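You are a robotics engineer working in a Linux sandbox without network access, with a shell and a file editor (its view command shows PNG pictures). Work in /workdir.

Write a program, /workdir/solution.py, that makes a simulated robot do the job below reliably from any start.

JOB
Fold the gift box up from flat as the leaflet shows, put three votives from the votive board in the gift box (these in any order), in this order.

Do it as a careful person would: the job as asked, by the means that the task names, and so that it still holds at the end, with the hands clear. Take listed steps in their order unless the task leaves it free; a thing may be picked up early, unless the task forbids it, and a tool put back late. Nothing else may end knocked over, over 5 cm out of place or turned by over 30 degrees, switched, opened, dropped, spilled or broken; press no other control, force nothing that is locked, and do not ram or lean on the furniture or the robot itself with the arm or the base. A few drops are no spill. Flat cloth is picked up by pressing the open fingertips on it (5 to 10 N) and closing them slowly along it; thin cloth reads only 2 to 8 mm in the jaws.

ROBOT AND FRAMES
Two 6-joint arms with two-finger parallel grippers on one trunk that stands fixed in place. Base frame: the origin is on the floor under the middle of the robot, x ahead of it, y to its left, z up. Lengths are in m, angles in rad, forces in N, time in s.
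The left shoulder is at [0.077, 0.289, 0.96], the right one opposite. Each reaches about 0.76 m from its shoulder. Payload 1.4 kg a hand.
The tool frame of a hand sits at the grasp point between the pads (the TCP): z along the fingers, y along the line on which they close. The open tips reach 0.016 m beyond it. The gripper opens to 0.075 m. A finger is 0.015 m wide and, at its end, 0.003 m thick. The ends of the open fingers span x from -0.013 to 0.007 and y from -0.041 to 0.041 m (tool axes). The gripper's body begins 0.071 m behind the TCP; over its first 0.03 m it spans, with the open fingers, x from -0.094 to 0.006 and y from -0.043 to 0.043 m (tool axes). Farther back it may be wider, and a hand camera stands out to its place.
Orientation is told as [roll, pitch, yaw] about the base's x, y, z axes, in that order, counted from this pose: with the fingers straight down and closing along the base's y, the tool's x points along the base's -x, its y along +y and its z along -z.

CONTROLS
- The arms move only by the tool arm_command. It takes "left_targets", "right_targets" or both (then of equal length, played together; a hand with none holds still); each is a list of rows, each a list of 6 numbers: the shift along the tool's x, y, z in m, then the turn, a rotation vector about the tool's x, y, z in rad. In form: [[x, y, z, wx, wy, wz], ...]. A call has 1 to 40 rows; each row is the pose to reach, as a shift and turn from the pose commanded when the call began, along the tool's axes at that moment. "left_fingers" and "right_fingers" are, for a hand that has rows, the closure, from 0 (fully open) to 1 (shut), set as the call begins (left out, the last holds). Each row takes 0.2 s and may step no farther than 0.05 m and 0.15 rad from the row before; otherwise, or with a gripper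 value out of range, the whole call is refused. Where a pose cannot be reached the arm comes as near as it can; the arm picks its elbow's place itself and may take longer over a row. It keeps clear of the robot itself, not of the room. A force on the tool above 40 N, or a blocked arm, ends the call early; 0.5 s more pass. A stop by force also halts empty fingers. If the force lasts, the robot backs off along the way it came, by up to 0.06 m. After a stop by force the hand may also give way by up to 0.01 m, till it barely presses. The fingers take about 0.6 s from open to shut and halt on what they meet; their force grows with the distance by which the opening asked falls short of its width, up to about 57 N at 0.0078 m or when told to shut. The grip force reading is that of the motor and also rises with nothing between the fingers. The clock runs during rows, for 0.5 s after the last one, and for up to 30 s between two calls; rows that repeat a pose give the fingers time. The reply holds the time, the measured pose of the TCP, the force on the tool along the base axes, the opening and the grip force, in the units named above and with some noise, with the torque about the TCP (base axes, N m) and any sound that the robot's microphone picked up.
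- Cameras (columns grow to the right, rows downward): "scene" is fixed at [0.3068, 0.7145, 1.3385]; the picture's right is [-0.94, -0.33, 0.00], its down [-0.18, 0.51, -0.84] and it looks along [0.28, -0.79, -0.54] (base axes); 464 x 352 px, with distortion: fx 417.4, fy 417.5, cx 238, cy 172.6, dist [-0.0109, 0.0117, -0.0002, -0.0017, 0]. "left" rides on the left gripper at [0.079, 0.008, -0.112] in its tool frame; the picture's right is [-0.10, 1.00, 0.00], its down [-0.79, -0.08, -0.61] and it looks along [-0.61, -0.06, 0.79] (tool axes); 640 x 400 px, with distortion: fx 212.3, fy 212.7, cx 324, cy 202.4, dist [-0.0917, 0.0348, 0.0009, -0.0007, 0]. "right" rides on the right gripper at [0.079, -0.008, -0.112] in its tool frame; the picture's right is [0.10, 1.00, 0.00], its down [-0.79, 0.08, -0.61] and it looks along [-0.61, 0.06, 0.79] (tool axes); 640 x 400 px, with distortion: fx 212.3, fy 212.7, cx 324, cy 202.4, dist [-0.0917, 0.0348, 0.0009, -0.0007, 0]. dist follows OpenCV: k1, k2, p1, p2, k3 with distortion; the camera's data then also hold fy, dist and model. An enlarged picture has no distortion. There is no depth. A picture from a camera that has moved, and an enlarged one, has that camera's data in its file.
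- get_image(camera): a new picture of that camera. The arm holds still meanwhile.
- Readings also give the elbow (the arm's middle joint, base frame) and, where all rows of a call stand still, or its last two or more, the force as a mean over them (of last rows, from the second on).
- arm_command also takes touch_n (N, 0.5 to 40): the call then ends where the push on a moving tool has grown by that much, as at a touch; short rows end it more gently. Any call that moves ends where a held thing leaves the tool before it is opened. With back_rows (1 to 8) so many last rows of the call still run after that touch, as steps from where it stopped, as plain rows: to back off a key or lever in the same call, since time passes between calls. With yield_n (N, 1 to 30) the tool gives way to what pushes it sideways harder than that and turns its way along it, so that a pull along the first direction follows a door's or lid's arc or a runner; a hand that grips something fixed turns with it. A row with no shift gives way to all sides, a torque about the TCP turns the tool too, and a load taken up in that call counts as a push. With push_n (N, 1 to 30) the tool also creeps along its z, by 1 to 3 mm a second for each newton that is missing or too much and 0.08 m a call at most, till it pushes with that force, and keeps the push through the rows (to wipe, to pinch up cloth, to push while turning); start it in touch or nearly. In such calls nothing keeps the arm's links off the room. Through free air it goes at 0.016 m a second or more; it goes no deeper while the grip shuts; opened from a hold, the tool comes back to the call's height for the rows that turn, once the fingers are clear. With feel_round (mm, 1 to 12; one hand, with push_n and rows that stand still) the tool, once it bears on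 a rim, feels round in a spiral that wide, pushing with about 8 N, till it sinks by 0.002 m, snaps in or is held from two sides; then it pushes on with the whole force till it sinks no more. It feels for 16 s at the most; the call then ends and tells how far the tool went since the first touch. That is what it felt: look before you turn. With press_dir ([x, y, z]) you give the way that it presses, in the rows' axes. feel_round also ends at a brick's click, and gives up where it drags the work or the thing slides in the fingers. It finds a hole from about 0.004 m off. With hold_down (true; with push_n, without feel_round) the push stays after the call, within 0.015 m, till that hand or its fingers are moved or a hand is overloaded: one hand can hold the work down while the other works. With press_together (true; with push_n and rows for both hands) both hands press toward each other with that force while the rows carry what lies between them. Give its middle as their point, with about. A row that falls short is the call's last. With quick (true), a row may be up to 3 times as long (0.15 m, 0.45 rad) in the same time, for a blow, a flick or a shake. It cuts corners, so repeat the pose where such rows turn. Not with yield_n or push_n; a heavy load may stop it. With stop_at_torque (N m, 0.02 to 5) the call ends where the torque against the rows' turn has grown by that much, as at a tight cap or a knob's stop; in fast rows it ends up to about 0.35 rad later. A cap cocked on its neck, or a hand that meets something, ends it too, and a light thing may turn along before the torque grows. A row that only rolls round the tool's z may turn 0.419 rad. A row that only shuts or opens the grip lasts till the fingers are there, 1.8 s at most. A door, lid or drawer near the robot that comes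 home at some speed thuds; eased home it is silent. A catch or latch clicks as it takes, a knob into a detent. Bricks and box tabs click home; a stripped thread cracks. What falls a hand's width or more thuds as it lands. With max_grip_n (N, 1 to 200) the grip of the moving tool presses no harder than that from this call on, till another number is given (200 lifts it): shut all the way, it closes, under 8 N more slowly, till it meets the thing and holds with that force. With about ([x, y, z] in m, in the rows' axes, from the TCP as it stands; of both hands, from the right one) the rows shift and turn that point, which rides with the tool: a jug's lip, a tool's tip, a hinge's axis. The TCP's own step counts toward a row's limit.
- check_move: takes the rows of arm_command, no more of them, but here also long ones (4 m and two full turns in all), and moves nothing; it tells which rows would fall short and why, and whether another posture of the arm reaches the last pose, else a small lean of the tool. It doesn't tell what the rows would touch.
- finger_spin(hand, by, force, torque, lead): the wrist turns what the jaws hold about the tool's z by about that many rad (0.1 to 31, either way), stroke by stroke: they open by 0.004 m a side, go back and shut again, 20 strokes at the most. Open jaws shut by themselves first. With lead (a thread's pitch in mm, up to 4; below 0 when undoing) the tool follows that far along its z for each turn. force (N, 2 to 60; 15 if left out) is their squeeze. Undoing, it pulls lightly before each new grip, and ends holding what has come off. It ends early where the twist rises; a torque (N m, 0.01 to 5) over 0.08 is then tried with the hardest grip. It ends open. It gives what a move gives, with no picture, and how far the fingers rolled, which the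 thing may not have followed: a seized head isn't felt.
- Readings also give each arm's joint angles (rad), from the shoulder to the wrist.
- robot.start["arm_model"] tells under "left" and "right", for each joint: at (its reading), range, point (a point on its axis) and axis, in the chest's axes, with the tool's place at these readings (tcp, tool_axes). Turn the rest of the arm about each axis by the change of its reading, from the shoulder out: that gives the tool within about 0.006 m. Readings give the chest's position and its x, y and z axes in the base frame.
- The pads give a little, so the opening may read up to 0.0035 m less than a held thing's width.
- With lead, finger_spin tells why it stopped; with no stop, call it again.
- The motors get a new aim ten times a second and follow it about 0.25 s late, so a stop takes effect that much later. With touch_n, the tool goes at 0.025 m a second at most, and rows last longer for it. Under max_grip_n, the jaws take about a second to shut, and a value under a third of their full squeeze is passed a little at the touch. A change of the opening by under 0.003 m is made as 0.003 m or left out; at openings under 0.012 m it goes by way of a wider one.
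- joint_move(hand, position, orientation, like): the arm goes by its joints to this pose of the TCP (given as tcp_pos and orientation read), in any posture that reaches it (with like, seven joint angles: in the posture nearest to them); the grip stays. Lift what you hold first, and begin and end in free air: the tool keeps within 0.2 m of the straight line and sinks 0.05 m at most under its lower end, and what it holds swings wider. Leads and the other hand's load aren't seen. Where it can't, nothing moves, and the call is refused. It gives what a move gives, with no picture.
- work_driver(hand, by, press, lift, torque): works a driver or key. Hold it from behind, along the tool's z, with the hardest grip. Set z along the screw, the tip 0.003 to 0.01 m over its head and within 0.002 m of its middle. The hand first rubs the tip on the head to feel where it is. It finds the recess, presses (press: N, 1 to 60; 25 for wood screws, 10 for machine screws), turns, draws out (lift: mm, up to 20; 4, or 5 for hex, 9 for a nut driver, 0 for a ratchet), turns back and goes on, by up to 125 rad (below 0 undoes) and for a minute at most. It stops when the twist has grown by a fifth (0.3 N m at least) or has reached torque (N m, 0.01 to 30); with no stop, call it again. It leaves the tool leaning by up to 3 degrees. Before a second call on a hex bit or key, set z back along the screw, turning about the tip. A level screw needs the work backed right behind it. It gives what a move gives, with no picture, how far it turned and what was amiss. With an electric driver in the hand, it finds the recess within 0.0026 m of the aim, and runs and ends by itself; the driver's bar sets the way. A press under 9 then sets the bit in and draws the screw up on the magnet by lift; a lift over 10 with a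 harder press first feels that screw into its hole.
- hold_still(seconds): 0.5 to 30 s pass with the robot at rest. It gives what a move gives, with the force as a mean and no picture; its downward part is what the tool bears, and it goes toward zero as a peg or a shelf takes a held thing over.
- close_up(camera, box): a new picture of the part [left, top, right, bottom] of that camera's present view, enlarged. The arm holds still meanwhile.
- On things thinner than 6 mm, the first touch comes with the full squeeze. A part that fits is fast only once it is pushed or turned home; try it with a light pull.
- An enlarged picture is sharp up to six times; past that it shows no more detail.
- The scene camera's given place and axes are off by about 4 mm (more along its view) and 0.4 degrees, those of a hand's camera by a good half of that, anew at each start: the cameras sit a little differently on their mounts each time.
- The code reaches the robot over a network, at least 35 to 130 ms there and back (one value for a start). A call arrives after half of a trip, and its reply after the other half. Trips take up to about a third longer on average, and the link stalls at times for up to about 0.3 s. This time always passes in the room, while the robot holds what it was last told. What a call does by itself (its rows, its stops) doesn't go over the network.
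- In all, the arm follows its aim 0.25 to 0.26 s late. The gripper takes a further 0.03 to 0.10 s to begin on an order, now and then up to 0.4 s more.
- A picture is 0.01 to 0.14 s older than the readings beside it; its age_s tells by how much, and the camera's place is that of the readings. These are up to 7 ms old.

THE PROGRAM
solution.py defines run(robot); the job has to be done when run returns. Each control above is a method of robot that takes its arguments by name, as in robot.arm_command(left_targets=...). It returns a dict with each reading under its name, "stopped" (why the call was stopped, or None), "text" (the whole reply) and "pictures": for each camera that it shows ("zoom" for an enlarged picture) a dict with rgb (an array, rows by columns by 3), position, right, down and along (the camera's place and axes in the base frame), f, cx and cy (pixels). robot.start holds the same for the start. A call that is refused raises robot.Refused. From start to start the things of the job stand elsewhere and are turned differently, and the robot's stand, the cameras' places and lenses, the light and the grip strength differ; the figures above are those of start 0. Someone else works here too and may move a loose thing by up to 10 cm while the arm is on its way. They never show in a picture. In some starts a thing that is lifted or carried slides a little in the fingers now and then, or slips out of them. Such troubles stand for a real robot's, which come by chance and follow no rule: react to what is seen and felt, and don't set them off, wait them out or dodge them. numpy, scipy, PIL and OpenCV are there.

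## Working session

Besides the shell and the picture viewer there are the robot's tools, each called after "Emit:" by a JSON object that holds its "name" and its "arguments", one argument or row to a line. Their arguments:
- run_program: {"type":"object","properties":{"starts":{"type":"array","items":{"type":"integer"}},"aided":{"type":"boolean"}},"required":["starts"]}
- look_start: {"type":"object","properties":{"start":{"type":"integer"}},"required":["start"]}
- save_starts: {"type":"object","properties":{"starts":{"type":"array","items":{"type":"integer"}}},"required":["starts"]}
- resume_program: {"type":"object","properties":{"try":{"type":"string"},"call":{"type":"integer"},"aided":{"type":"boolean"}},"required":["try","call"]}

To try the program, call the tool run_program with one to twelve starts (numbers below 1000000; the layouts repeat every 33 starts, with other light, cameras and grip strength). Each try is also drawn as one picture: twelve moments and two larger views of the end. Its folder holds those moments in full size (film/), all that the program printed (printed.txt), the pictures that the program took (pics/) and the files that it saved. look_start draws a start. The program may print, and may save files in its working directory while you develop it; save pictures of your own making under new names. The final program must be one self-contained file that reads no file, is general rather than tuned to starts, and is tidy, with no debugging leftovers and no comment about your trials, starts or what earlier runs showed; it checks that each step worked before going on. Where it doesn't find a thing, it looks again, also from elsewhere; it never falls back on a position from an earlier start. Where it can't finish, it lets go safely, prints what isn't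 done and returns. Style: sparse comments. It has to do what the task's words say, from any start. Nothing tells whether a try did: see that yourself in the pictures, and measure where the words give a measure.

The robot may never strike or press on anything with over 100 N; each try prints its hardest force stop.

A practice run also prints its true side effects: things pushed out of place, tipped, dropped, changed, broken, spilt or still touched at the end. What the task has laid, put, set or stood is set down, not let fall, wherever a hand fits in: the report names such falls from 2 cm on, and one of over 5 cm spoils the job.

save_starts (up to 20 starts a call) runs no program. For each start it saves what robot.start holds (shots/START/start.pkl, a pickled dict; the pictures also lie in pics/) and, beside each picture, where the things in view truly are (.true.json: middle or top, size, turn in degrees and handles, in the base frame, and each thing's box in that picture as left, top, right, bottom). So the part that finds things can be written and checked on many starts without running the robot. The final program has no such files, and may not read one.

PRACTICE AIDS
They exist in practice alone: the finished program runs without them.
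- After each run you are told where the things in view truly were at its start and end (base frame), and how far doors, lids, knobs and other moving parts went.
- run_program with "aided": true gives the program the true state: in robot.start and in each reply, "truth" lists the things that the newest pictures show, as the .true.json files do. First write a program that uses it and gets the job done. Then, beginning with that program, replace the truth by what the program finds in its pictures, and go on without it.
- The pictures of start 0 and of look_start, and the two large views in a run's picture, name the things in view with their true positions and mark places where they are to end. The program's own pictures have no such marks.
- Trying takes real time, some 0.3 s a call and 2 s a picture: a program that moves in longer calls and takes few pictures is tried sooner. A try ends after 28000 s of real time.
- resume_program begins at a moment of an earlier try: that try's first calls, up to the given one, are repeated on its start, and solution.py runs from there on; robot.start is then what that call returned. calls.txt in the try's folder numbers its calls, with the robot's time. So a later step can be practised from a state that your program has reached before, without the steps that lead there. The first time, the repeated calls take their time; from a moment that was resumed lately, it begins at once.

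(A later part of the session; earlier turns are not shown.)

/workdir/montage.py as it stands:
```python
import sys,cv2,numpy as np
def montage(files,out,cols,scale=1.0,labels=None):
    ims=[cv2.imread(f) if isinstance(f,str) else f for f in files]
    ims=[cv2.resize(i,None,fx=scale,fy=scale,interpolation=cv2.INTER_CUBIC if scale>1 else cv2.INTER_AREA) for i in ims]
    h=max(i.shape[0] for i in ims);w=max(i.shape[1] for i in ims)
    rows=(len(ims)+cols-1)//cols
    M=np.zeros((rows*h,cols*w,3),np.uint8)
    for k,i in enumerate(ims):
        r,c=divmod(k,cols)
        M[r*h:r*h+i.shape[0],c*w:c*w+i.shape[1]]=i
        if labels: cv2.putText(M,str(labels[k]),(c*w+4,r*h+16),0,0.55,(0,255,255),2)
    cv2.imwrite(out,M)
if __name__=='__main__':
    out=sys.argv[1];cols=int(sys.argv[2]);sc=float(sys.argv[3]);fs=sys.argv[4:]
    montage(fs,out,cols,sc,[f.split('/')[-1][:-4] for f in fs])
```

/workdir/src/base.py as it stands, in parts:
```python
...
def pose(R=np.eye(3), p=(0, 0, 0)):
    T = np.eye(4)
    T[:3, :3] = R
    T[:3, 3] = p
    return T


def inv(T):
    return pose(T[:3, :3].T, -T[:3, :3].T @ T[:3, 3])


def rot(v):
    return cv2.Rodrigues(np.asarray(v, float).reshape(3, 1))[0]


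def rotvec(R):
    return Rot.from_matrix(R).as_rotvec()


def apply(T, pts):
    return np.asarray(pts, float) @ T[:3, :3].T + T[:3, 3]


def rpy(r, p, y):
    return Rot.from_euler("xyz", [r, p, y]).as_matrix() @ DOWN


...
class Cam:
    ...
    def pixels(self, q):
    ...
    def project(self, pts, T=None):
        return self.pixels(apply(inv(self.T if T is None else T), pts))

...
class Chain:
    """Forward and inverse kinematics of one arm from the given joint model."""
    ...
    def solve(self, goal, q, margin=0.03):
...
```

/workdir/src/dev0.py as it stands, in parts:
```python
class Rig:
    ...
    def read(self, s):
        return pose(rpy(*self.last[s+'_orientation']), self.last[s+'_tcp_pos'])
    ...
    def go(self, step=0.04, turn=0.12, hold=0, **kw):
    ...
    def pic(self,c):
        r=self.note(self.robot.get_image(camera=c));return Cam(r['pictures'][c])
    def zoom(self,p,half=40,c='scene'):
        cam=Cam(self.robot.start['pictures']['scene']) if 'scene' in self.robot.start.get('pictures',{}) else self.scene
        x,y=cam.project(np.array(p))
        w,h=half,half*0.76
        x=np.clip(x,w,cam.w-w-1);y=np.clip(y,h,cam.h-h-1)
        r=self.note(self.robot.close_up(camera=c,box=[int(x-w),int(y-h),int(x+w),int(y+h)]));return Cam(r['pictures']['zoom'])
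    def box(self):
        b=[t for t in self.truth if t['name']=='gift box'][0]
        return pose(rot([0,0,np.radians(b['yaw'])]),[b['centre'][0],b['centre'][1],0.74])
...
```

Emit:
{"name": "run_program", "arguments": {
  "starts": [23],
  "aided": true
}}

```text
start 23: the program ran to its end; ended at 14 s after 24 calls; force stops 0; side effects: none; picture: runs/004_start23/film.png
truly, at the start (base frame, m): gift box middle [0.432, 0.019, 0.741], turned -105.0 degrees; votive middle [0.434, -0.258, 0.769], turned -85.0 degrees; gift box inside top [0.436, 0.018, 0.743], turned -105.0 degrees; votive middle [0.521, -0.251, 0.769], turned -85.0 degrees; votive middle [0.347, -0.266, 0.769], turned -85.0 degrees; gift box front wall middle [0.352, 0.041, 0.741], turned to -0.0 degrees (shut 90.0, open 0.0); gift box right inner wall middle [0.383, -0.164, 0.741], turned to -0.0 degrees (shut 90.0, open 0.0); gift box right wall top middle [0.391, -0.135, 0.741], turned to -0.0 degrees (shut 90.0, open 0.0); votive board middle [0.434, -0.258, 0.743], turned -85.0 degrees; gift box right front ear middle [0.321, -0.08, 0.741], turned to -0.0 degrees (shut 90.0, open 0.0); gift box right outer wall middle [0.399, -0.107, 0.741], turned to 0.0 degrees (shut 90.0, open 0.0); gift box left front ear middle [0.386, 0.161, 0.741], turned to -0.0 degrees (shut 90.0, open 0.0); gift box right back ear middle [0.479, -0.123, 0.741], turned to 0.0 degrees (shut 90.0, open 0.0); gift box left outer wall middle [0.466, 0.144, 0.741], turned to 0.0 degrees (shut 90.0, open 0.0); gift box back wall middle [0.513, -0.003, 0.741], turned to -0.0 degrees (shut 90.0, open 0.0); gift box left wall top middle [0.474, 0.173, 0.741], turned to -0.0 degrees (shut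 90.0, open 0.0)
truly, at the end (base frame, m): gift box middle [0.432, 0.019, 0.741], turned -105.0 degrees; votive middle [0.434, -0.258, 0.769], turned -85.0 degrees; gift box inside top [0.436, 0.018, 0.743], turned -105.0 degrees; votive middle [0.521, -0.251, 0.769], turned -85.0 degrees; votive middle [0.347, -0.266, 0.769], turned -85.0 degrees; gift box left front ear middle [0.386, 0.161, 0.741], turned to -0.0 degrees (shut 90.0, open 0.0); gift box left outer wall middle [0.466, 0.144, 0.741], turned to 0.0 degrees (shut 90.0, open 0.0); gift box left wall top middle [0.474, 0.173, 0.741], turned to -0.0 degrees (shut 90.0, open 0.0); gift box left inner wall middle [0.482, 0.202, 0.741], turned to -0.0 degrees (shut 90.0, open 0.0); gift box front wall middle [0.352, 0.041, 0.741], turned to -0.0 degrees (shut 90.0, open 0.0); gift box left back ear middle [0.544, 0.118, 0.741], turned to 0.0 degrees (shut 90.0, open 0.0); gift box back wall middle [0.513, -0.003, 0.741], turned to -0.0 degrees (shut 90.0, open 0.0); gift box right front ear middle [0.321, -0.08, 0.741], turned to -0.0 degrees (shut 90.0, open 0.0); gift box right outer wall middle [0.399, -0.107, 0.741], turned to 0.0 degrees (shut 90.0, open 0.0); votive board middle [0.434, -0.258, 0.743], turned -85.0 degrees; gift box right back ear middle [0.479, -0.123, 0.741], turned to 0.0 degrees (shut 90.0, open 0.0)
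truly, parts that move: gift box front wall turns from 90 (shut) to 0 (open) degrees: -0 at the start, -0 to -0 on the way, -0 at the end; gift box right inner wall turns from 90 (shut) to 0 (open) degrees: -0 at the start, -0 to -0 on the way, -0 at the end; gift box right wall top turns from 90 (shut) to 0 (open) degrees: -0 at the start, -0 to -0 on the way, -0 at the end; gift box right front ear turns from 90 (shut) to 0 (open) degrees: -0 at the start, -0 to -0 on the way, -0 at the end; gift box right outer wall turns from 90 (shut) to 0 (open) degrees: 0 at the start, 0 to 0 on the way, 0 at the end; gift box left front ear turns from 90 (shut) to 0 (open) degrees: -0 at the start, -0 to -0 on the way, -0 at the end; gift box right back ear turns from 90 (shut) to 0 (open) degrees: 0 at the start, 0 to 0 on the way, 0 at the end; gift box left outer wall turns from 90 (shut) to 0 (open) degrees: 0 at the start, 0 to 0 on the way, 0 at the end
dict_keys([])
 left p [330.  351.5 999.1] err [ 0.   1.5 -0.9] rot [ 0.8 -0.7  1.8] F [-2.1, 0.6, -1.6] op 0.0751
 right p [ 328.6 -348.4  997. ] err [-1.4  1.6 -3. ] rot [ 0.1  0.1 -0.4] F [-0.5, 0.2, 0.0] op 0.0751
 left p [405.2 100.4 859. ] err [ 5.2  0.4 -1. ] rot [-0.5 -2.2 -0.9] F [-2.9, 1.2, -1.0] op 0.0751
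 left p [410.   53.9 812.7] err [-10.    3.9  -7.3] rot [ 0.5  3.5 -0.7] F [3.0, -2.0, -0.4] op 0.0751
 left p [395.1 148.3 794.8] err [-4.9 -1.7 -5.2] rot [0.4 1.8 1.3] F [2.5, -2.1, -1.5] op 0.0751
 left p [398.3 151.9 854.3] err [-1.7  1.9 -5.7] rot [1.4 1.6 1.7] F [3.3, -1.3, 0.2] op 0.0751
```

```bash
cd /workdir; ls runs/004_start23/pics | grep png | tr '\n' ' '; cat runs/004_start23/calls.txt | tr '\n' ';'; python3 montage.py v/a.png 4 1 $(ls runs/004_start23/pics/*zoom.png | tail -5); python3 montage.py v/b.png 3 1 $(ls runs/004_start23/pics/*left.png)
```

```text
000_left.png 000_right.png 000_scene.png 002_zoom.png 003_zoom.png 004_zoom.png 005_zoom.png 006_zoom.png 007_zoom.png 008_zoom.png 009_zoom.png 012_left.png 013_zoom.png 015_left.png 016_zoom.png 018_left.png 019_zoom.png 022_left.png 023_zoom.png 025_left.png 026_zoom.png 1 2.4 s arm_command;2 2.5 s close_up;3 2.6 s close_up;4 2.8 s close_up;5 2.9 s close_up;6 3.0 s close_up;7 3.2 s close_up;8 3.3 s close_up;9 3.4 s close_up;10 5.6 s arm_command;11 5.8 s get_image;12 5.9 s close_up;13 7.1 s arm_command;14 7.2 s get_image;15 7.4 s close_up;16 9.1 s arm_command;17 9.2 s get_image;18 9.4 s close_up;19 11.6 s arm_command;20 11.7 s get_image;21 11.8 s close_up;22 13.7 s arm_command;23 13.8 s get_image;24 13.9 s close_up;
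```

View /workdir/v/a.png

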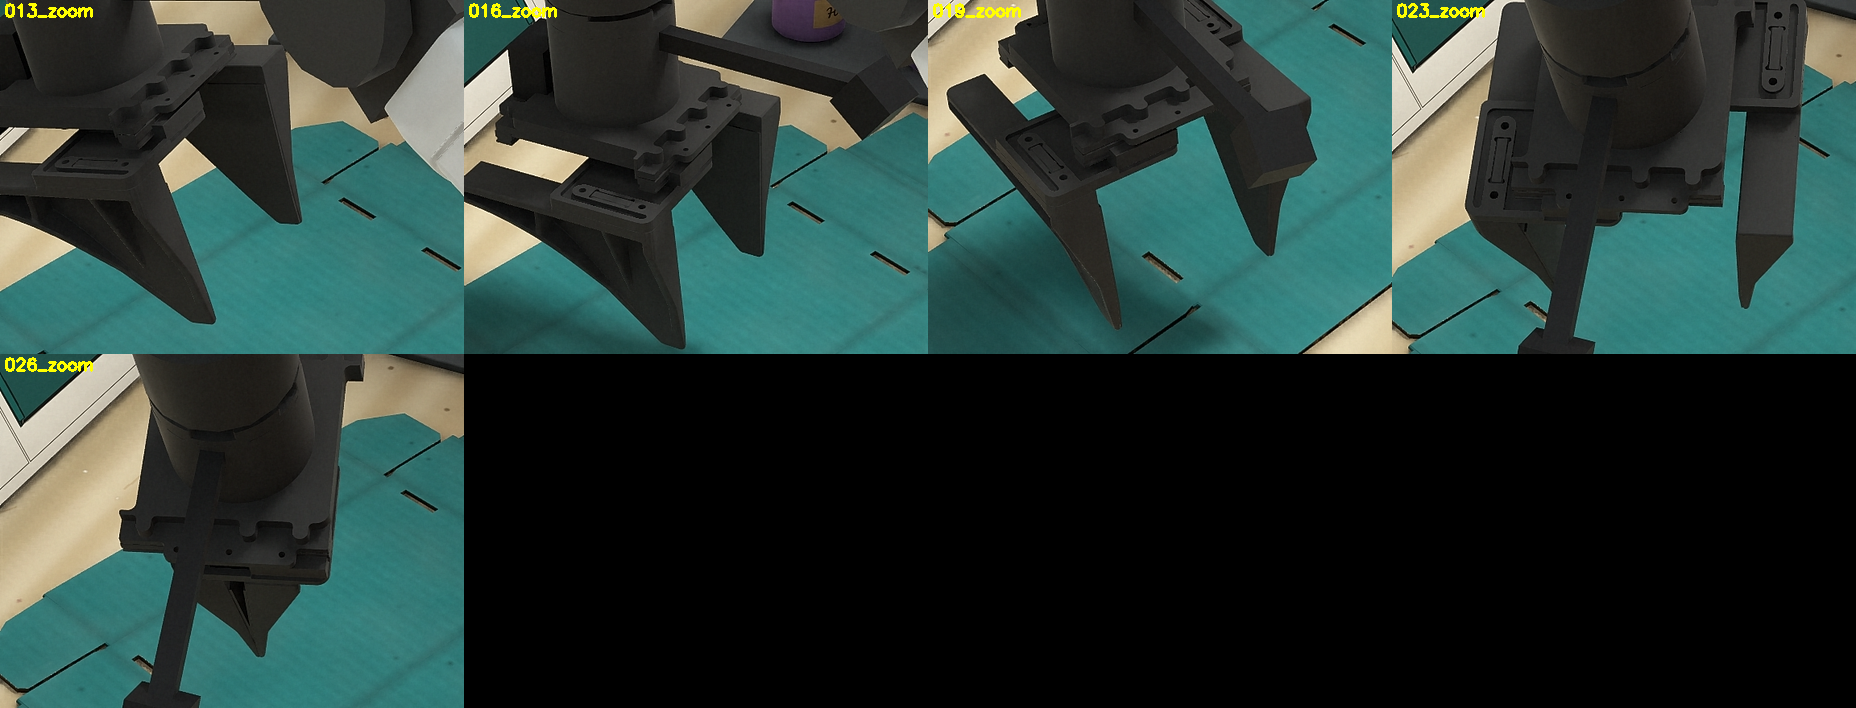

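View /workdir/v/b.png

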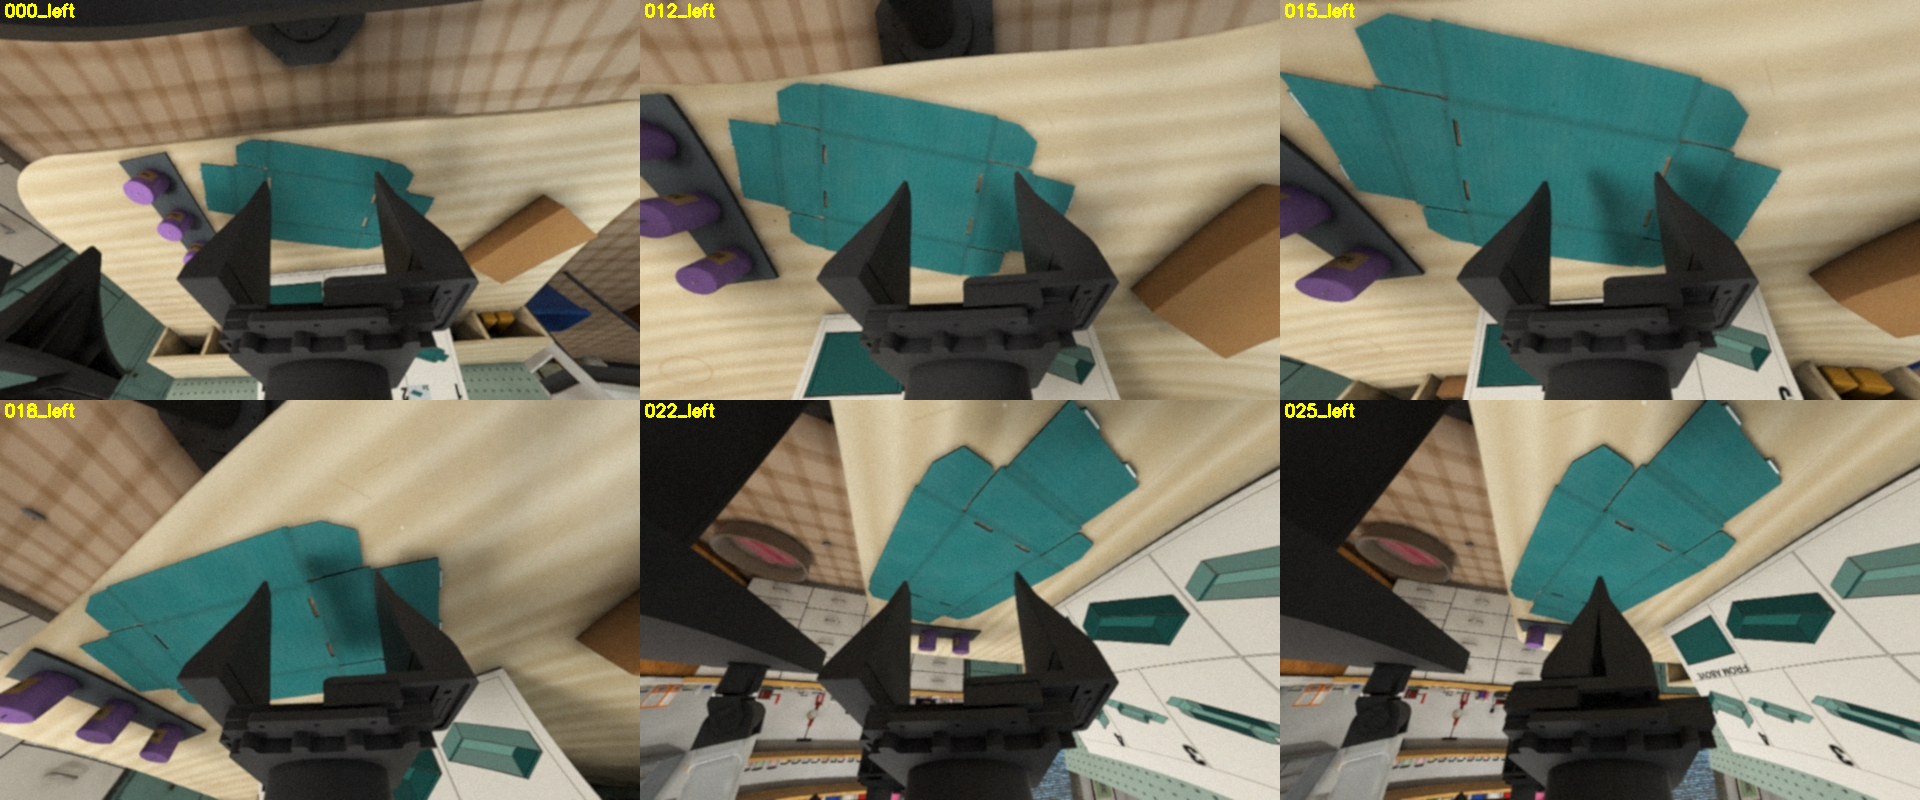

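```bash
cd /workdir; cat > tools.py <<'E'
import json,sys,glob,cv2,numpy as np,pickle
sys.path.insert(0,'/workdir/src')
from base import *
np.set_printoptions(suppress=True,linewidth=200)
def load(f):
    d=json.load(open(f[:-4]+'.json'));d['rgb']=cv2.imread(f)[:,:,::-1];return Cam(d)
def rect(cam,B,z,ur,vr,res,T=None):
    U,V=np.meshgrid(np.arange(ur[0],ur[1],res),np.arange(vr[1],vr[0],-res))
    px=cam.project(apply(B,np.stack([U,V,U*0+z],-1)),T).astype(np.float32)
    return cv2.remap(cam.rgb,px[...,0],px[...,1],cv2.INTER_CUBIC)[:,:,::-1].copy()
E
python3 - <<'E'
from tools import *
B=pose(rot([0,0,np.radians(-105)]),[0.432,0.019,0.74])
out=None
for k in range(2,10):
    c=load(f'runs/004_start23/pics/00{k}_zoom.png')
    im=rect(c,B,0.003,(-.23,.23),(-.125,.125),0.00025)
    if out is None: out=im
    else:
        m=cv2.erode((im.sum(2)>0).astype(np.uint8),np.ones((7,7)))>0;out[m]=im[m]
for u in range(-220,221,20):
    x=(u+230)*4;cv2.line(out,(x,0),(x,12),(0,0,255));cv2.putText(out,str(u),(x-12,26),0,0.4,(0,0,255))
for v in range(-120,121,20):
    y=(125-v)*4;cv2.line(out,(0,y),(12,y),(0,0,255));cv2.putText(out,str(v),(14,y+4),0,0.4,(0,0,255))
cv2.imwrite('v/a.png',out)
E
```

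```text
(no output)
```

View /workdir/v/a.png

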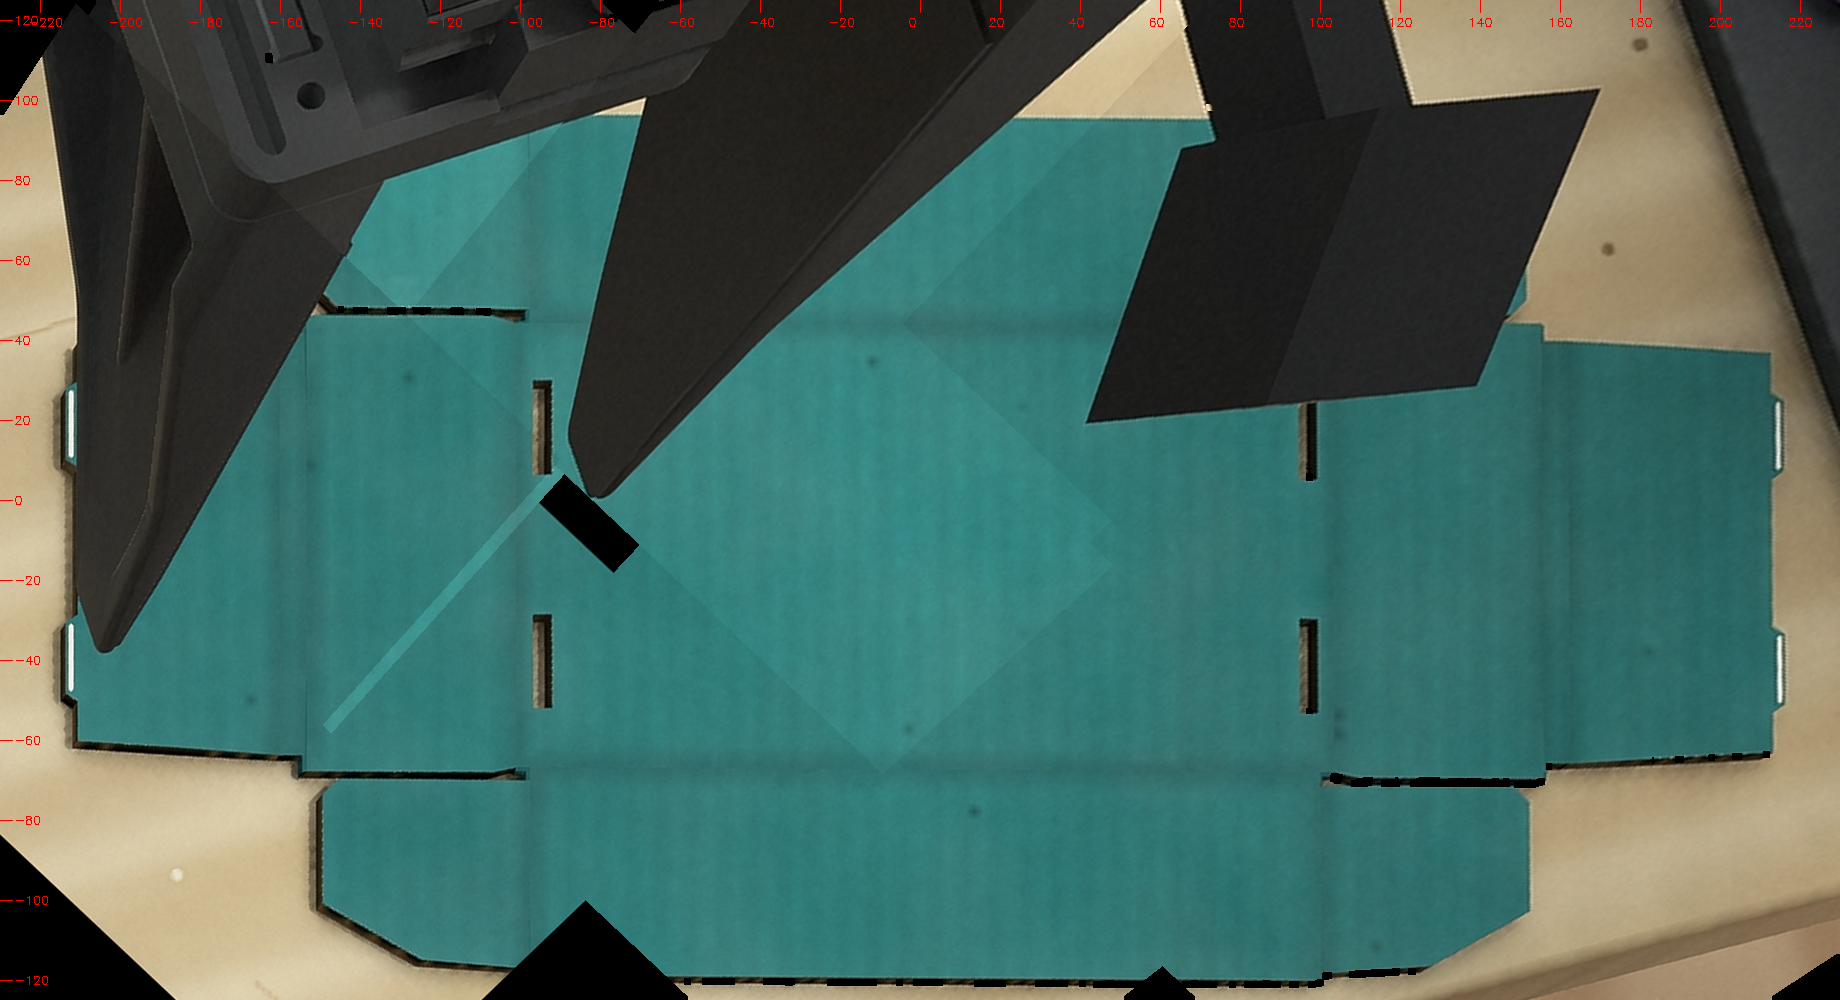

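```bash
cd /workdir; cat > src/flat.py <<'E'

CARD = 0.0028
QUARTER = np.array([(0, 109.4), (100, 109.4), (100, 107.4), (128, 106.2), (151.7, 92), (151.7, 62),
                    (149, 59.5), (149, 57.9), (156.2, 57.9), (156.2, 54.2), (212.8, 51), (212.8, 0)]) / 1000
OUTLINE = np.vstack([QUARTER[1:-1], QUARTER[-2:0:-1] * (1, -1), QUARTER[1:-1] * (-1, -1), QUARTER[-2:0:-1] * (-1, 1)])


def tealness(rgb):
    a = rgb.astype(np.float32)
    return cv2.GaussianBlur(0.6 * a[..., 1] + 0.4 * a[..., 2] - a[..., 0], (0, 0), 0.7)


def sample(img, px):
    px = px.astype(np.float32)
    return cv2.remap(img, px[..., 0], px[..., 1], cv2.INTER_LINEAR, borderMode=cv2.BORDER_REPLICATE)


def outline_points(step=0.004):
    P, D = [], []
    for a, b in zip(OUTLINE, np.roll(OUTLINE, -1, 0)):
        L = np.linalg.norm(b - a)
        if L < 0.012: continue
        n = int(L / step)
        for s in np.linspace(0.003, L - 0.003, n):
            p = a + (b - a) * s / L
            if abs(p[0]) > 0.21 and 0.017 < abs(p[1]) < 0.043: continue
            P.append([*p, CARD]); D.append([*((b - a) / L), 0])
    return np.array(P), np.array(D)


def teal_mask(rgb):
    a = cv2.GaussianBlur(rgb.astype(np.float32), (0, 0), 1.0)
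    t = 0.6 * a[..., 1] + 0.4 * a[..., 2] - a[..., 0]
    return (t > 0.3 * a[..., 1] + 4) & (a[..., 1] > 0.75 * a[..., 2])


def flat_edges(cam, C, reach):
    """C: box -> camera. Edge hits for the flat outline."""
    P, D = outline_points()
    q = apply(C, P)
    px = cam.pixels(q)
    t = cam.pixels(apply(C, P + D * 0.001)) - px
    t /= np.linalg.norm(t, axis=1)[:, None] + 1e-9
    n = np.c_[t[:, 1], -t[:, 0]]
    out = cam.pixels(apply(C, P + np.c_[-D[:, 1], D[:, 0], D[:, 2]] * 0.001)) - px
    n *= np.sign((n * out).sum(1))[:, None]
    s = np.arange(-reach - 4, reach + 4.01, 0.5)
    pts = px[:, None] + s[None, :, None] * n[:, None]
    prof = sample(tealness(cam.rgb), pts)
    lum = sample(cam.rgb.astype(np.float32).mean(2), pts)
    g = prof[:, :-4] - prof[:, 4:]
    g[:, :6] = 0; g[:, -6:] = 0
    k = g.argmax(1); i = np.arange(len(k))
    k = np.clip(k, 6, g.shape[1] - 7)
    a, b, c = g[i, k - 1], g[i, k], g[i, k + 1]
    off = s[k + 2] + 0.5 * np.clip(0.5 * (a - c) / np.minimum(a - 2 * b + c, -1e-6), -1, 1)
    inside, outside = prof[i, k + 2 - 8], prof[i, k + 2 + 8]
    hit = px + off[:, None] * n
    ok = (b > 10) & (inside > 20) & (outside < 0.15 * inside) & (lum[i, k + 10] > 0.9 * lum[i, k - 6]) & (q[:, 2] > 0.02)
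    ok &= (hit > 4).all(1) & (hit[:, 0] < cam.w - 5) & (hit[:, 1] < cam.h - 5)
    return P[ok], n[ok], hit[ok]


def fit_flat(cam, C, reaches=(30, 20, 12, 6, 3, 3)):
    from scipy.optimize import least_squares
    C0 = C.copy()
    x = np.zeros(6)
    mk = lambda x: pose(rot(x[3:]), x[:3]) @ C0
    for reach in reaches:
        P, n, hit = flat_edges(cam, mk(x), reach)
        if len(P) < 20: return C0, 0, 9
        sc = max(0.4, reach / 8)
        f = lambda x: np.r_[((cam.pixels(apply(mk(x), P)) - hit) * n).sum(1) / sc, x[:3] / 0.015, x[3:] / 0.1]
        x = least_squares(f, x, loss='cauchy', x_scale=[.01] * 3 + [.05] * 3).x
    r = f(x)[:-6] * sc
    return mk(x), len(P), np.median(np.abs(r))
E
cat > src/e2.py <<'E'
def run(robot):
    import pickle
    g=Rig(robot)
    B=g.box()
    rng=np.random.default_rng(1)
    log=[]
    home={'left':pose(rpy(0,0,0),[0.30,0.45,1.0]),'right':pose(rpy(0,0,0),[0.30,-0.45,1.0])}
    g.go(**home)
    for u,v in [(-.15,-.06),(-.15,.06),(0,-.06),(0,.06),(.15,-.06),(.15,.06)]:
        g.zoom(apply(B,[u,v,0]),45)
    for s,sg in (('left',1),('right',-1)):
        ch=Chain(robot.start['arm_model'][s],np.array([0,0,.96]))
        n=0
        while n<22:
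            R=rpy(rng.uniform(-.5,.5),rng.uniform(-.6,.3),-sg*rng.uniform(0,1.3))
            p=apply(B,[rng.uniform(-.12,.12),rng.uniform(-.08,.03),rng.uniform(.06,.13)])
            q,e=ch.solve(pose(R,p),ch.at)
            if e>1e-3: continue
            n+=1
            g.go(**{s:pose(R,p)})
            r=g.last
            c=g.pic(s)
            log.append((s,g.cmd[s],{k:v for k,v in r.items() if k!='pictures'},c.__dict__))
        g.go(**{s:home[s]})
    pickle.dump((B,robot.start['arm_model'],log),open('cal.pkl','wb'))
E
cat src/base.py src/dev0.py src/e2.py > solution.py; python3 - <<'E'
from tools import *
exec(open('src/flat.py').read())
B=pose(rot([0,0,np.radians(-105)]),[0.432,0.019,0.74])
ims=[]
for f in ['000_left','012_left','015_left','018_left','022_left','025_left']:
    c=load(f'runs/004_start23/pics/{f}.png')
    C,n,e=fit_flat(c,inv(c.T)@B)
    Tt=B@inv(C)
    tcp=inv(c.T)
    print(f,n,round(e,2),((Tt[:3,3]-c.T[:3,3])*1000).round(1),np.degrees(rotvec(Tt[:3,:3]@c.T[:3,:3].T)).round(2))
    im=c.rgb[:,:,::-1].copy()
    for CC,col in ((inv(c.T)@B,(0,0,255)),(C,(0,255,255))):
        for p in c.pixels(apply(CC,outline_points()[0])): cv2.circle(im,(int(round(p[0])),int(round(p[1]))),0,col,-1)
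    ims.append(im)
from montage import montage
montage(ims,'v/a.png',3)
E
```

```text
000_left 209 0.15 [1.7 5.2 0.2] [1.24 1.96 1.66]
012_left 205 0.2 [4.1 5.7 3.2] [0.08 1.82 1.77]
015_left 216 0.17 [3.6 9.2 2. ] [0.08 2.8  1.52]
018_left 180 0.18 [2.6 6.  1. ] [-0.38  2.66  1.6 ]
022_left 224 0.16 [-0.3  6.2 -4.4] [-0.79  3.09  0.85]
025_left 219 0.12 [-0.1  6.1 -4.5] [-0.78  3.1   0.7 ]
```

View /workdir/v/a.png

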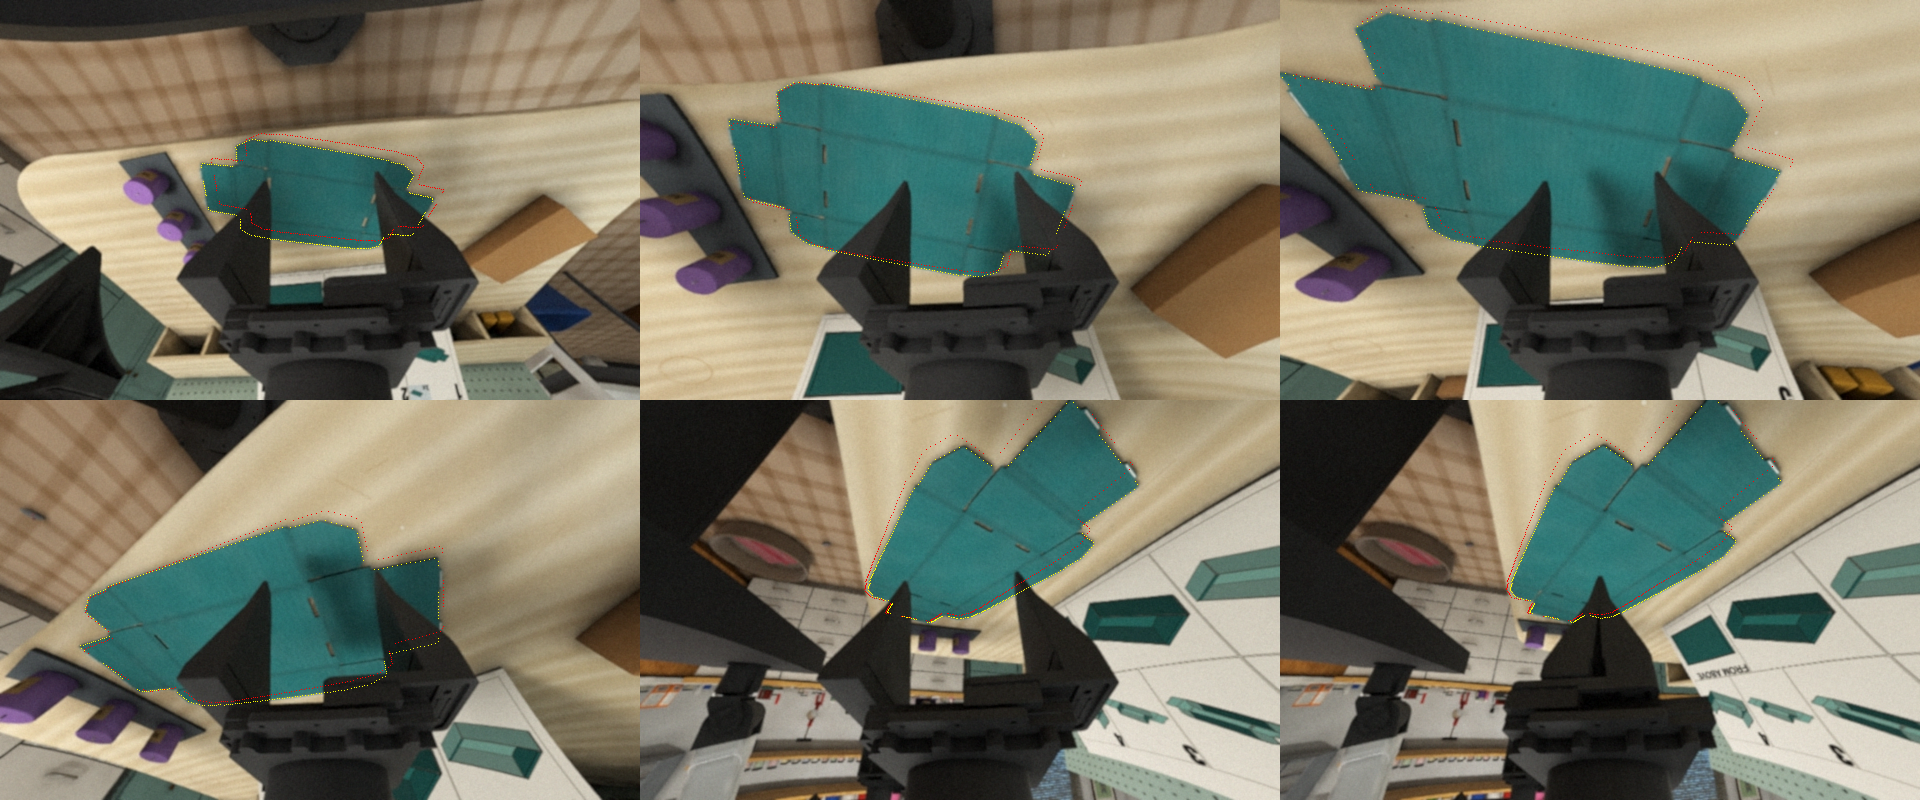

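Emit:
{"name": "run_program", "arguments": {
  "starts": [23,56],
  "aided": true
}}

```text
start 23: the program ran to its end; ended at 97 s after 97 calls; force stops 0; side effects: none; picture: runs/005_start23/film.png
truly, at the start (base frame, m): gift box middle [0.432, 0.019, 0.741], turned -105.0 degrees; votive middle [0.434, -0.258, 0.769], turned -85.0 degrees; gift box inside top [0.436, 0.018, 0.743], turned -105.0 degrees; votive middle [0.521, -0.251, 0.769], turned -85.0 degrees; votive middle [0.347, -0.266, 0.769], turned -85.0 degrees; gift box front wall middle [0.352, 0.041, 0.741], turned to -0.0 degrees (shut 90.0, open 0.0); gift box right inner wall middle [0.383, -0.164, 0.741], turned to -0.0 degrees (shut 90.0, open 0.0); gift box right wall top middle [0.391, -0.135, 0.741], turned to -0.0 degrees (shut 90.0, open 0.0); votive board middle [0.434, -0.258, 0.743], turned -85.0 degrees; gift box right front ear middle [0.321, -0.08, 0.741], turned to -0.0 degrees (shut 90.0, open 0.0); gift box right outer wall middle [0.399, -0.107, 0.741], turned to 0.0 degrees (shut 90.0, open 0.0); gift box left front ear middle [0.386, 0.161, 0.741], turned to -0.0 degrees (shut 90.0, open 0.0); gift box right back ear middle [0.479, -0.123, 0.741], turned to 0.0 degrees (shut 90.0, open 0.0); gift box left outer wall middle [0.466, 0.144, 0.741], turned to 0.0 degrees (shut 90.0, open 0.0); gift box back wall middle [0.513, -0.003, 0.741], turned to -0.0 degrees (shut 90.0, open 0.0); gift box left wall top middle [0.474, 0.173, 0.741], turned to -0.0 degrees (shut 90.0, open 0.0)
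truly, at the end (base frame, m): gift box middle [0.432, 0.019, 0.741], turned -105.0 degrees; votive middle [0.434, -0.258, 0.769], turned -85.0 degrees; gift box inside top [0.436, 0.018, 0.743], turned -105.0 degrees; votive middle [0.521, -0.251, 0.769], turned -85.0 degrees; votive middle [0.347, -0.266, 0.769], turned -85.0 degrees; votive board middle [0.434, -0.258, 0.743], turned -85.0 degrees; mailing box middle [0.571, 0.458, 0.762], turned 142.0 degrees; gift box left front ear middle [0.386, 0.161, 0.741], turned to -0.0 degrees (shut 90.0, open 0.0); gift box right inner wall middle [0.383, -0.164, 0.741], turned to -0.0 degrees (shut 90.0, open 0.0); gift box left inner wall middle [0.482, 0.202, 0.741], turned to -0.0 degrees (shut 90.0, open 0.0); gift box left wall top middle [0.474, 0.173, 0.741], turned to -0.0 degrees (shut 90.0, open 0.0); gift box right wall top middle [0.391, -0.135, 0.741], turned to -0.0 degrees (shut 90.0, open 0.0); gift box left outer wall middle [0.466, 0.144, 0.741], turned to 0.0 degrees (shut 90.0, open 0.0); gift box right outer wall middle [0.399, -0.107, 0.741], turned to 0.0 degrees (shut 90.0, open 0.0)
truly, parts that move: gift box front wall turns from 90 (shut) to 0 (open) degrees: -0 at the start, -0 to -0 on the way, -0 at the end; gift box right inner wall turns from 90 (shut) to 0 (open) degrees: -0 at the start, -0 to -0 on the way, -0 at the end; gift box right wall top turns from 90 (shut) to 0 (open) degrees: -0 at the start, -0 to -0 on the way, -0 at the end; gift box right front ear turns from 90 (shut) to 0 (open) degrees: -0 at the start, -0 to -0 on the way, -0 at the end; gift box right outer wall turns from 90 (shut) to 0 (open) degrees: 0 at the start, 0 to 0 on the way, 0 at the end; gift box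 left front ear turns from 90 (shut) to 0 (open) degrees: -0 at the start, -0 to -0 on the way, -0 at the end; gift box right back ear turns from 90 (shut) to 0 (open) degrees: 0 at the start, 0 to 0 on the way, 0 at the end; gift box left outer wall turns from 90 (shut) to 0 (open) degrees: 0 at the start, 0 to 0 on the way, 0 at the end

start 56: the program ran to its end; ended at 90 s after 97 calls; force stops 0; side effects: none; picture: runs/005_start56/film.png
truly, at the start (base frame, m): gift box middle [0.432, 0.019, 0.741], turned -105.0 degrees; votive middle [0.434, -0.258, 0.769], turned -85.0 degrees; gift box inside top [0.436, 0.018, 0.743], turned -105.0 degrees; votive middle [0.521, -0.251, 0.769], turned -85.0 degrees; votive middle [0.347, -0.266, 0.769], turned -85.0 degrees; gift box right inner wall middle [0.383, -0.164, 0.741], turned to -0.0 degrees (shut 90.0, open 0.0); gift box front wall middle [0.352, 0.041, 0.741], turned to -0.0 degrees (shut 90.0, open 0.0); votive board middle [0.434, -0.258, 0.743], turned -85.0 degrees; gift box right front ear middle [0.321, -0.08, 0.741], turned to -0.0 degrees (shut 90.0, open 0.0); gift box right wall top middle [0.391, -0.135, 0.741], turned to -0.0 degrees (shut 90.0, open 0.0); gift box right outer wall middle [0.399, -0.107, 0.741], turned to 0.0 degrees (shut 90.0, open 0.0); gift box left front ear middle [0.386, 0.161, 0.741], turned to -0.0 degrees (shut 90.0, open 0.0); gift box right back ear middle [0.479, -0.123, 0.741], turned to 0.0 degrees (shut 90.0, open 0.0); gift box left outer wall middle [0.466, 0.144, 0.741], turned to 0.0 degrees (shut 90.0, open 0.0); gift box back wall middle [0.513, -0.003, 0.741], turned to -0.0 degrees (shut 90.0, open 0.0); gift box left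 wall top middle [0.474, 0.173, 0.741], turned to -0.0 degrees (shut 90.0, open 0.0)
truly, at the end (base frame, m): gift box middle [0.432, 0.019, 0.741], turned -105.0 degrees; votive middle [0.434, -0.258, 0.769], turned -85.0 degrees; gift box inside top [0.436, 0.018, 0.743], turned -105.0 degrees; votive middle [0.521, -0.251, 0.769], turned -85.0 degrees; votive middle [0.347, -0.266, 0.769], turned -85.0 degrees; votive board middle [0.434, -0.258, 0.743], turned -85.0 degrees; mailing box middle [0.571, 0.458, 0.762], turned 142.0 degrees; gift box left front ear middle [0.386, 0.161, 0.741], turned to -0.0 degrees (shut 90.0, open 0.0); gift box right inner wall middle [0.383, -0.164, 0.741], turned to -0.0 degrees (shut 90.0, open 0.0); gift box left inner wall middle [0.482, 0.202, 0.741], turned to -0.0 degrees (shut 90.0, open 0.0); gift box left wall top middle [0.474, 0.173, 0.741], turned to -0.0 degrees (shut 90.0, open 0.0); gift box right wall top middle [0.391, -0.135, 0.741], turned to -0.0 degrees (shut 90.0, open 0.0); gift box left outer wall middle [0.466, 0.144, 0.741], turned to 0.0 degrees (shut 90.0, open 0.0); gift box right outer wall middle [0.399, -0.107, 0.741], turned to 0.0 degrees (shut 90.0, open 0.0)
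truly, parts that move: gift box right inner wall turns from 90 (shut) to 0 (open) degrees: -0 at the start, -0 to -0 on the way, -0 at the end; gift box front wall turns from 90 (shut) to 0 (open) degrees: -0 at the start, -0 to -0 on the way, -0 at the end; gift box right front ear turns from 90 (shut) to 0 (open) degrees: -0 at the start, -0 to -0 on the way, -0 at the end; gift box right wall top turns from 90 (shut) to 0 (open) degrees: -0 at the start, -0 to -0 on the way, -0 at the end; gift box right outer wall turns from 90 (shut) to 0 (open) degrees: 0 at the start, 0 to 0 on the way, 0 at the end; gift box left front ear turns from 90 (shut) to 0 (open) degrees: -0 at the start, -0 to -0 on the way, -0 at the end; gift box right back ear turns from 90 (shut) to 0 (open) degrees: 0 at the start, 0 to 0 on the way, 0 at the end; gift box left outer wall turns from 90 (shut) to 0 (open) degrees: 0 at the start, 0 to 0 on the way, 0 at the end
```

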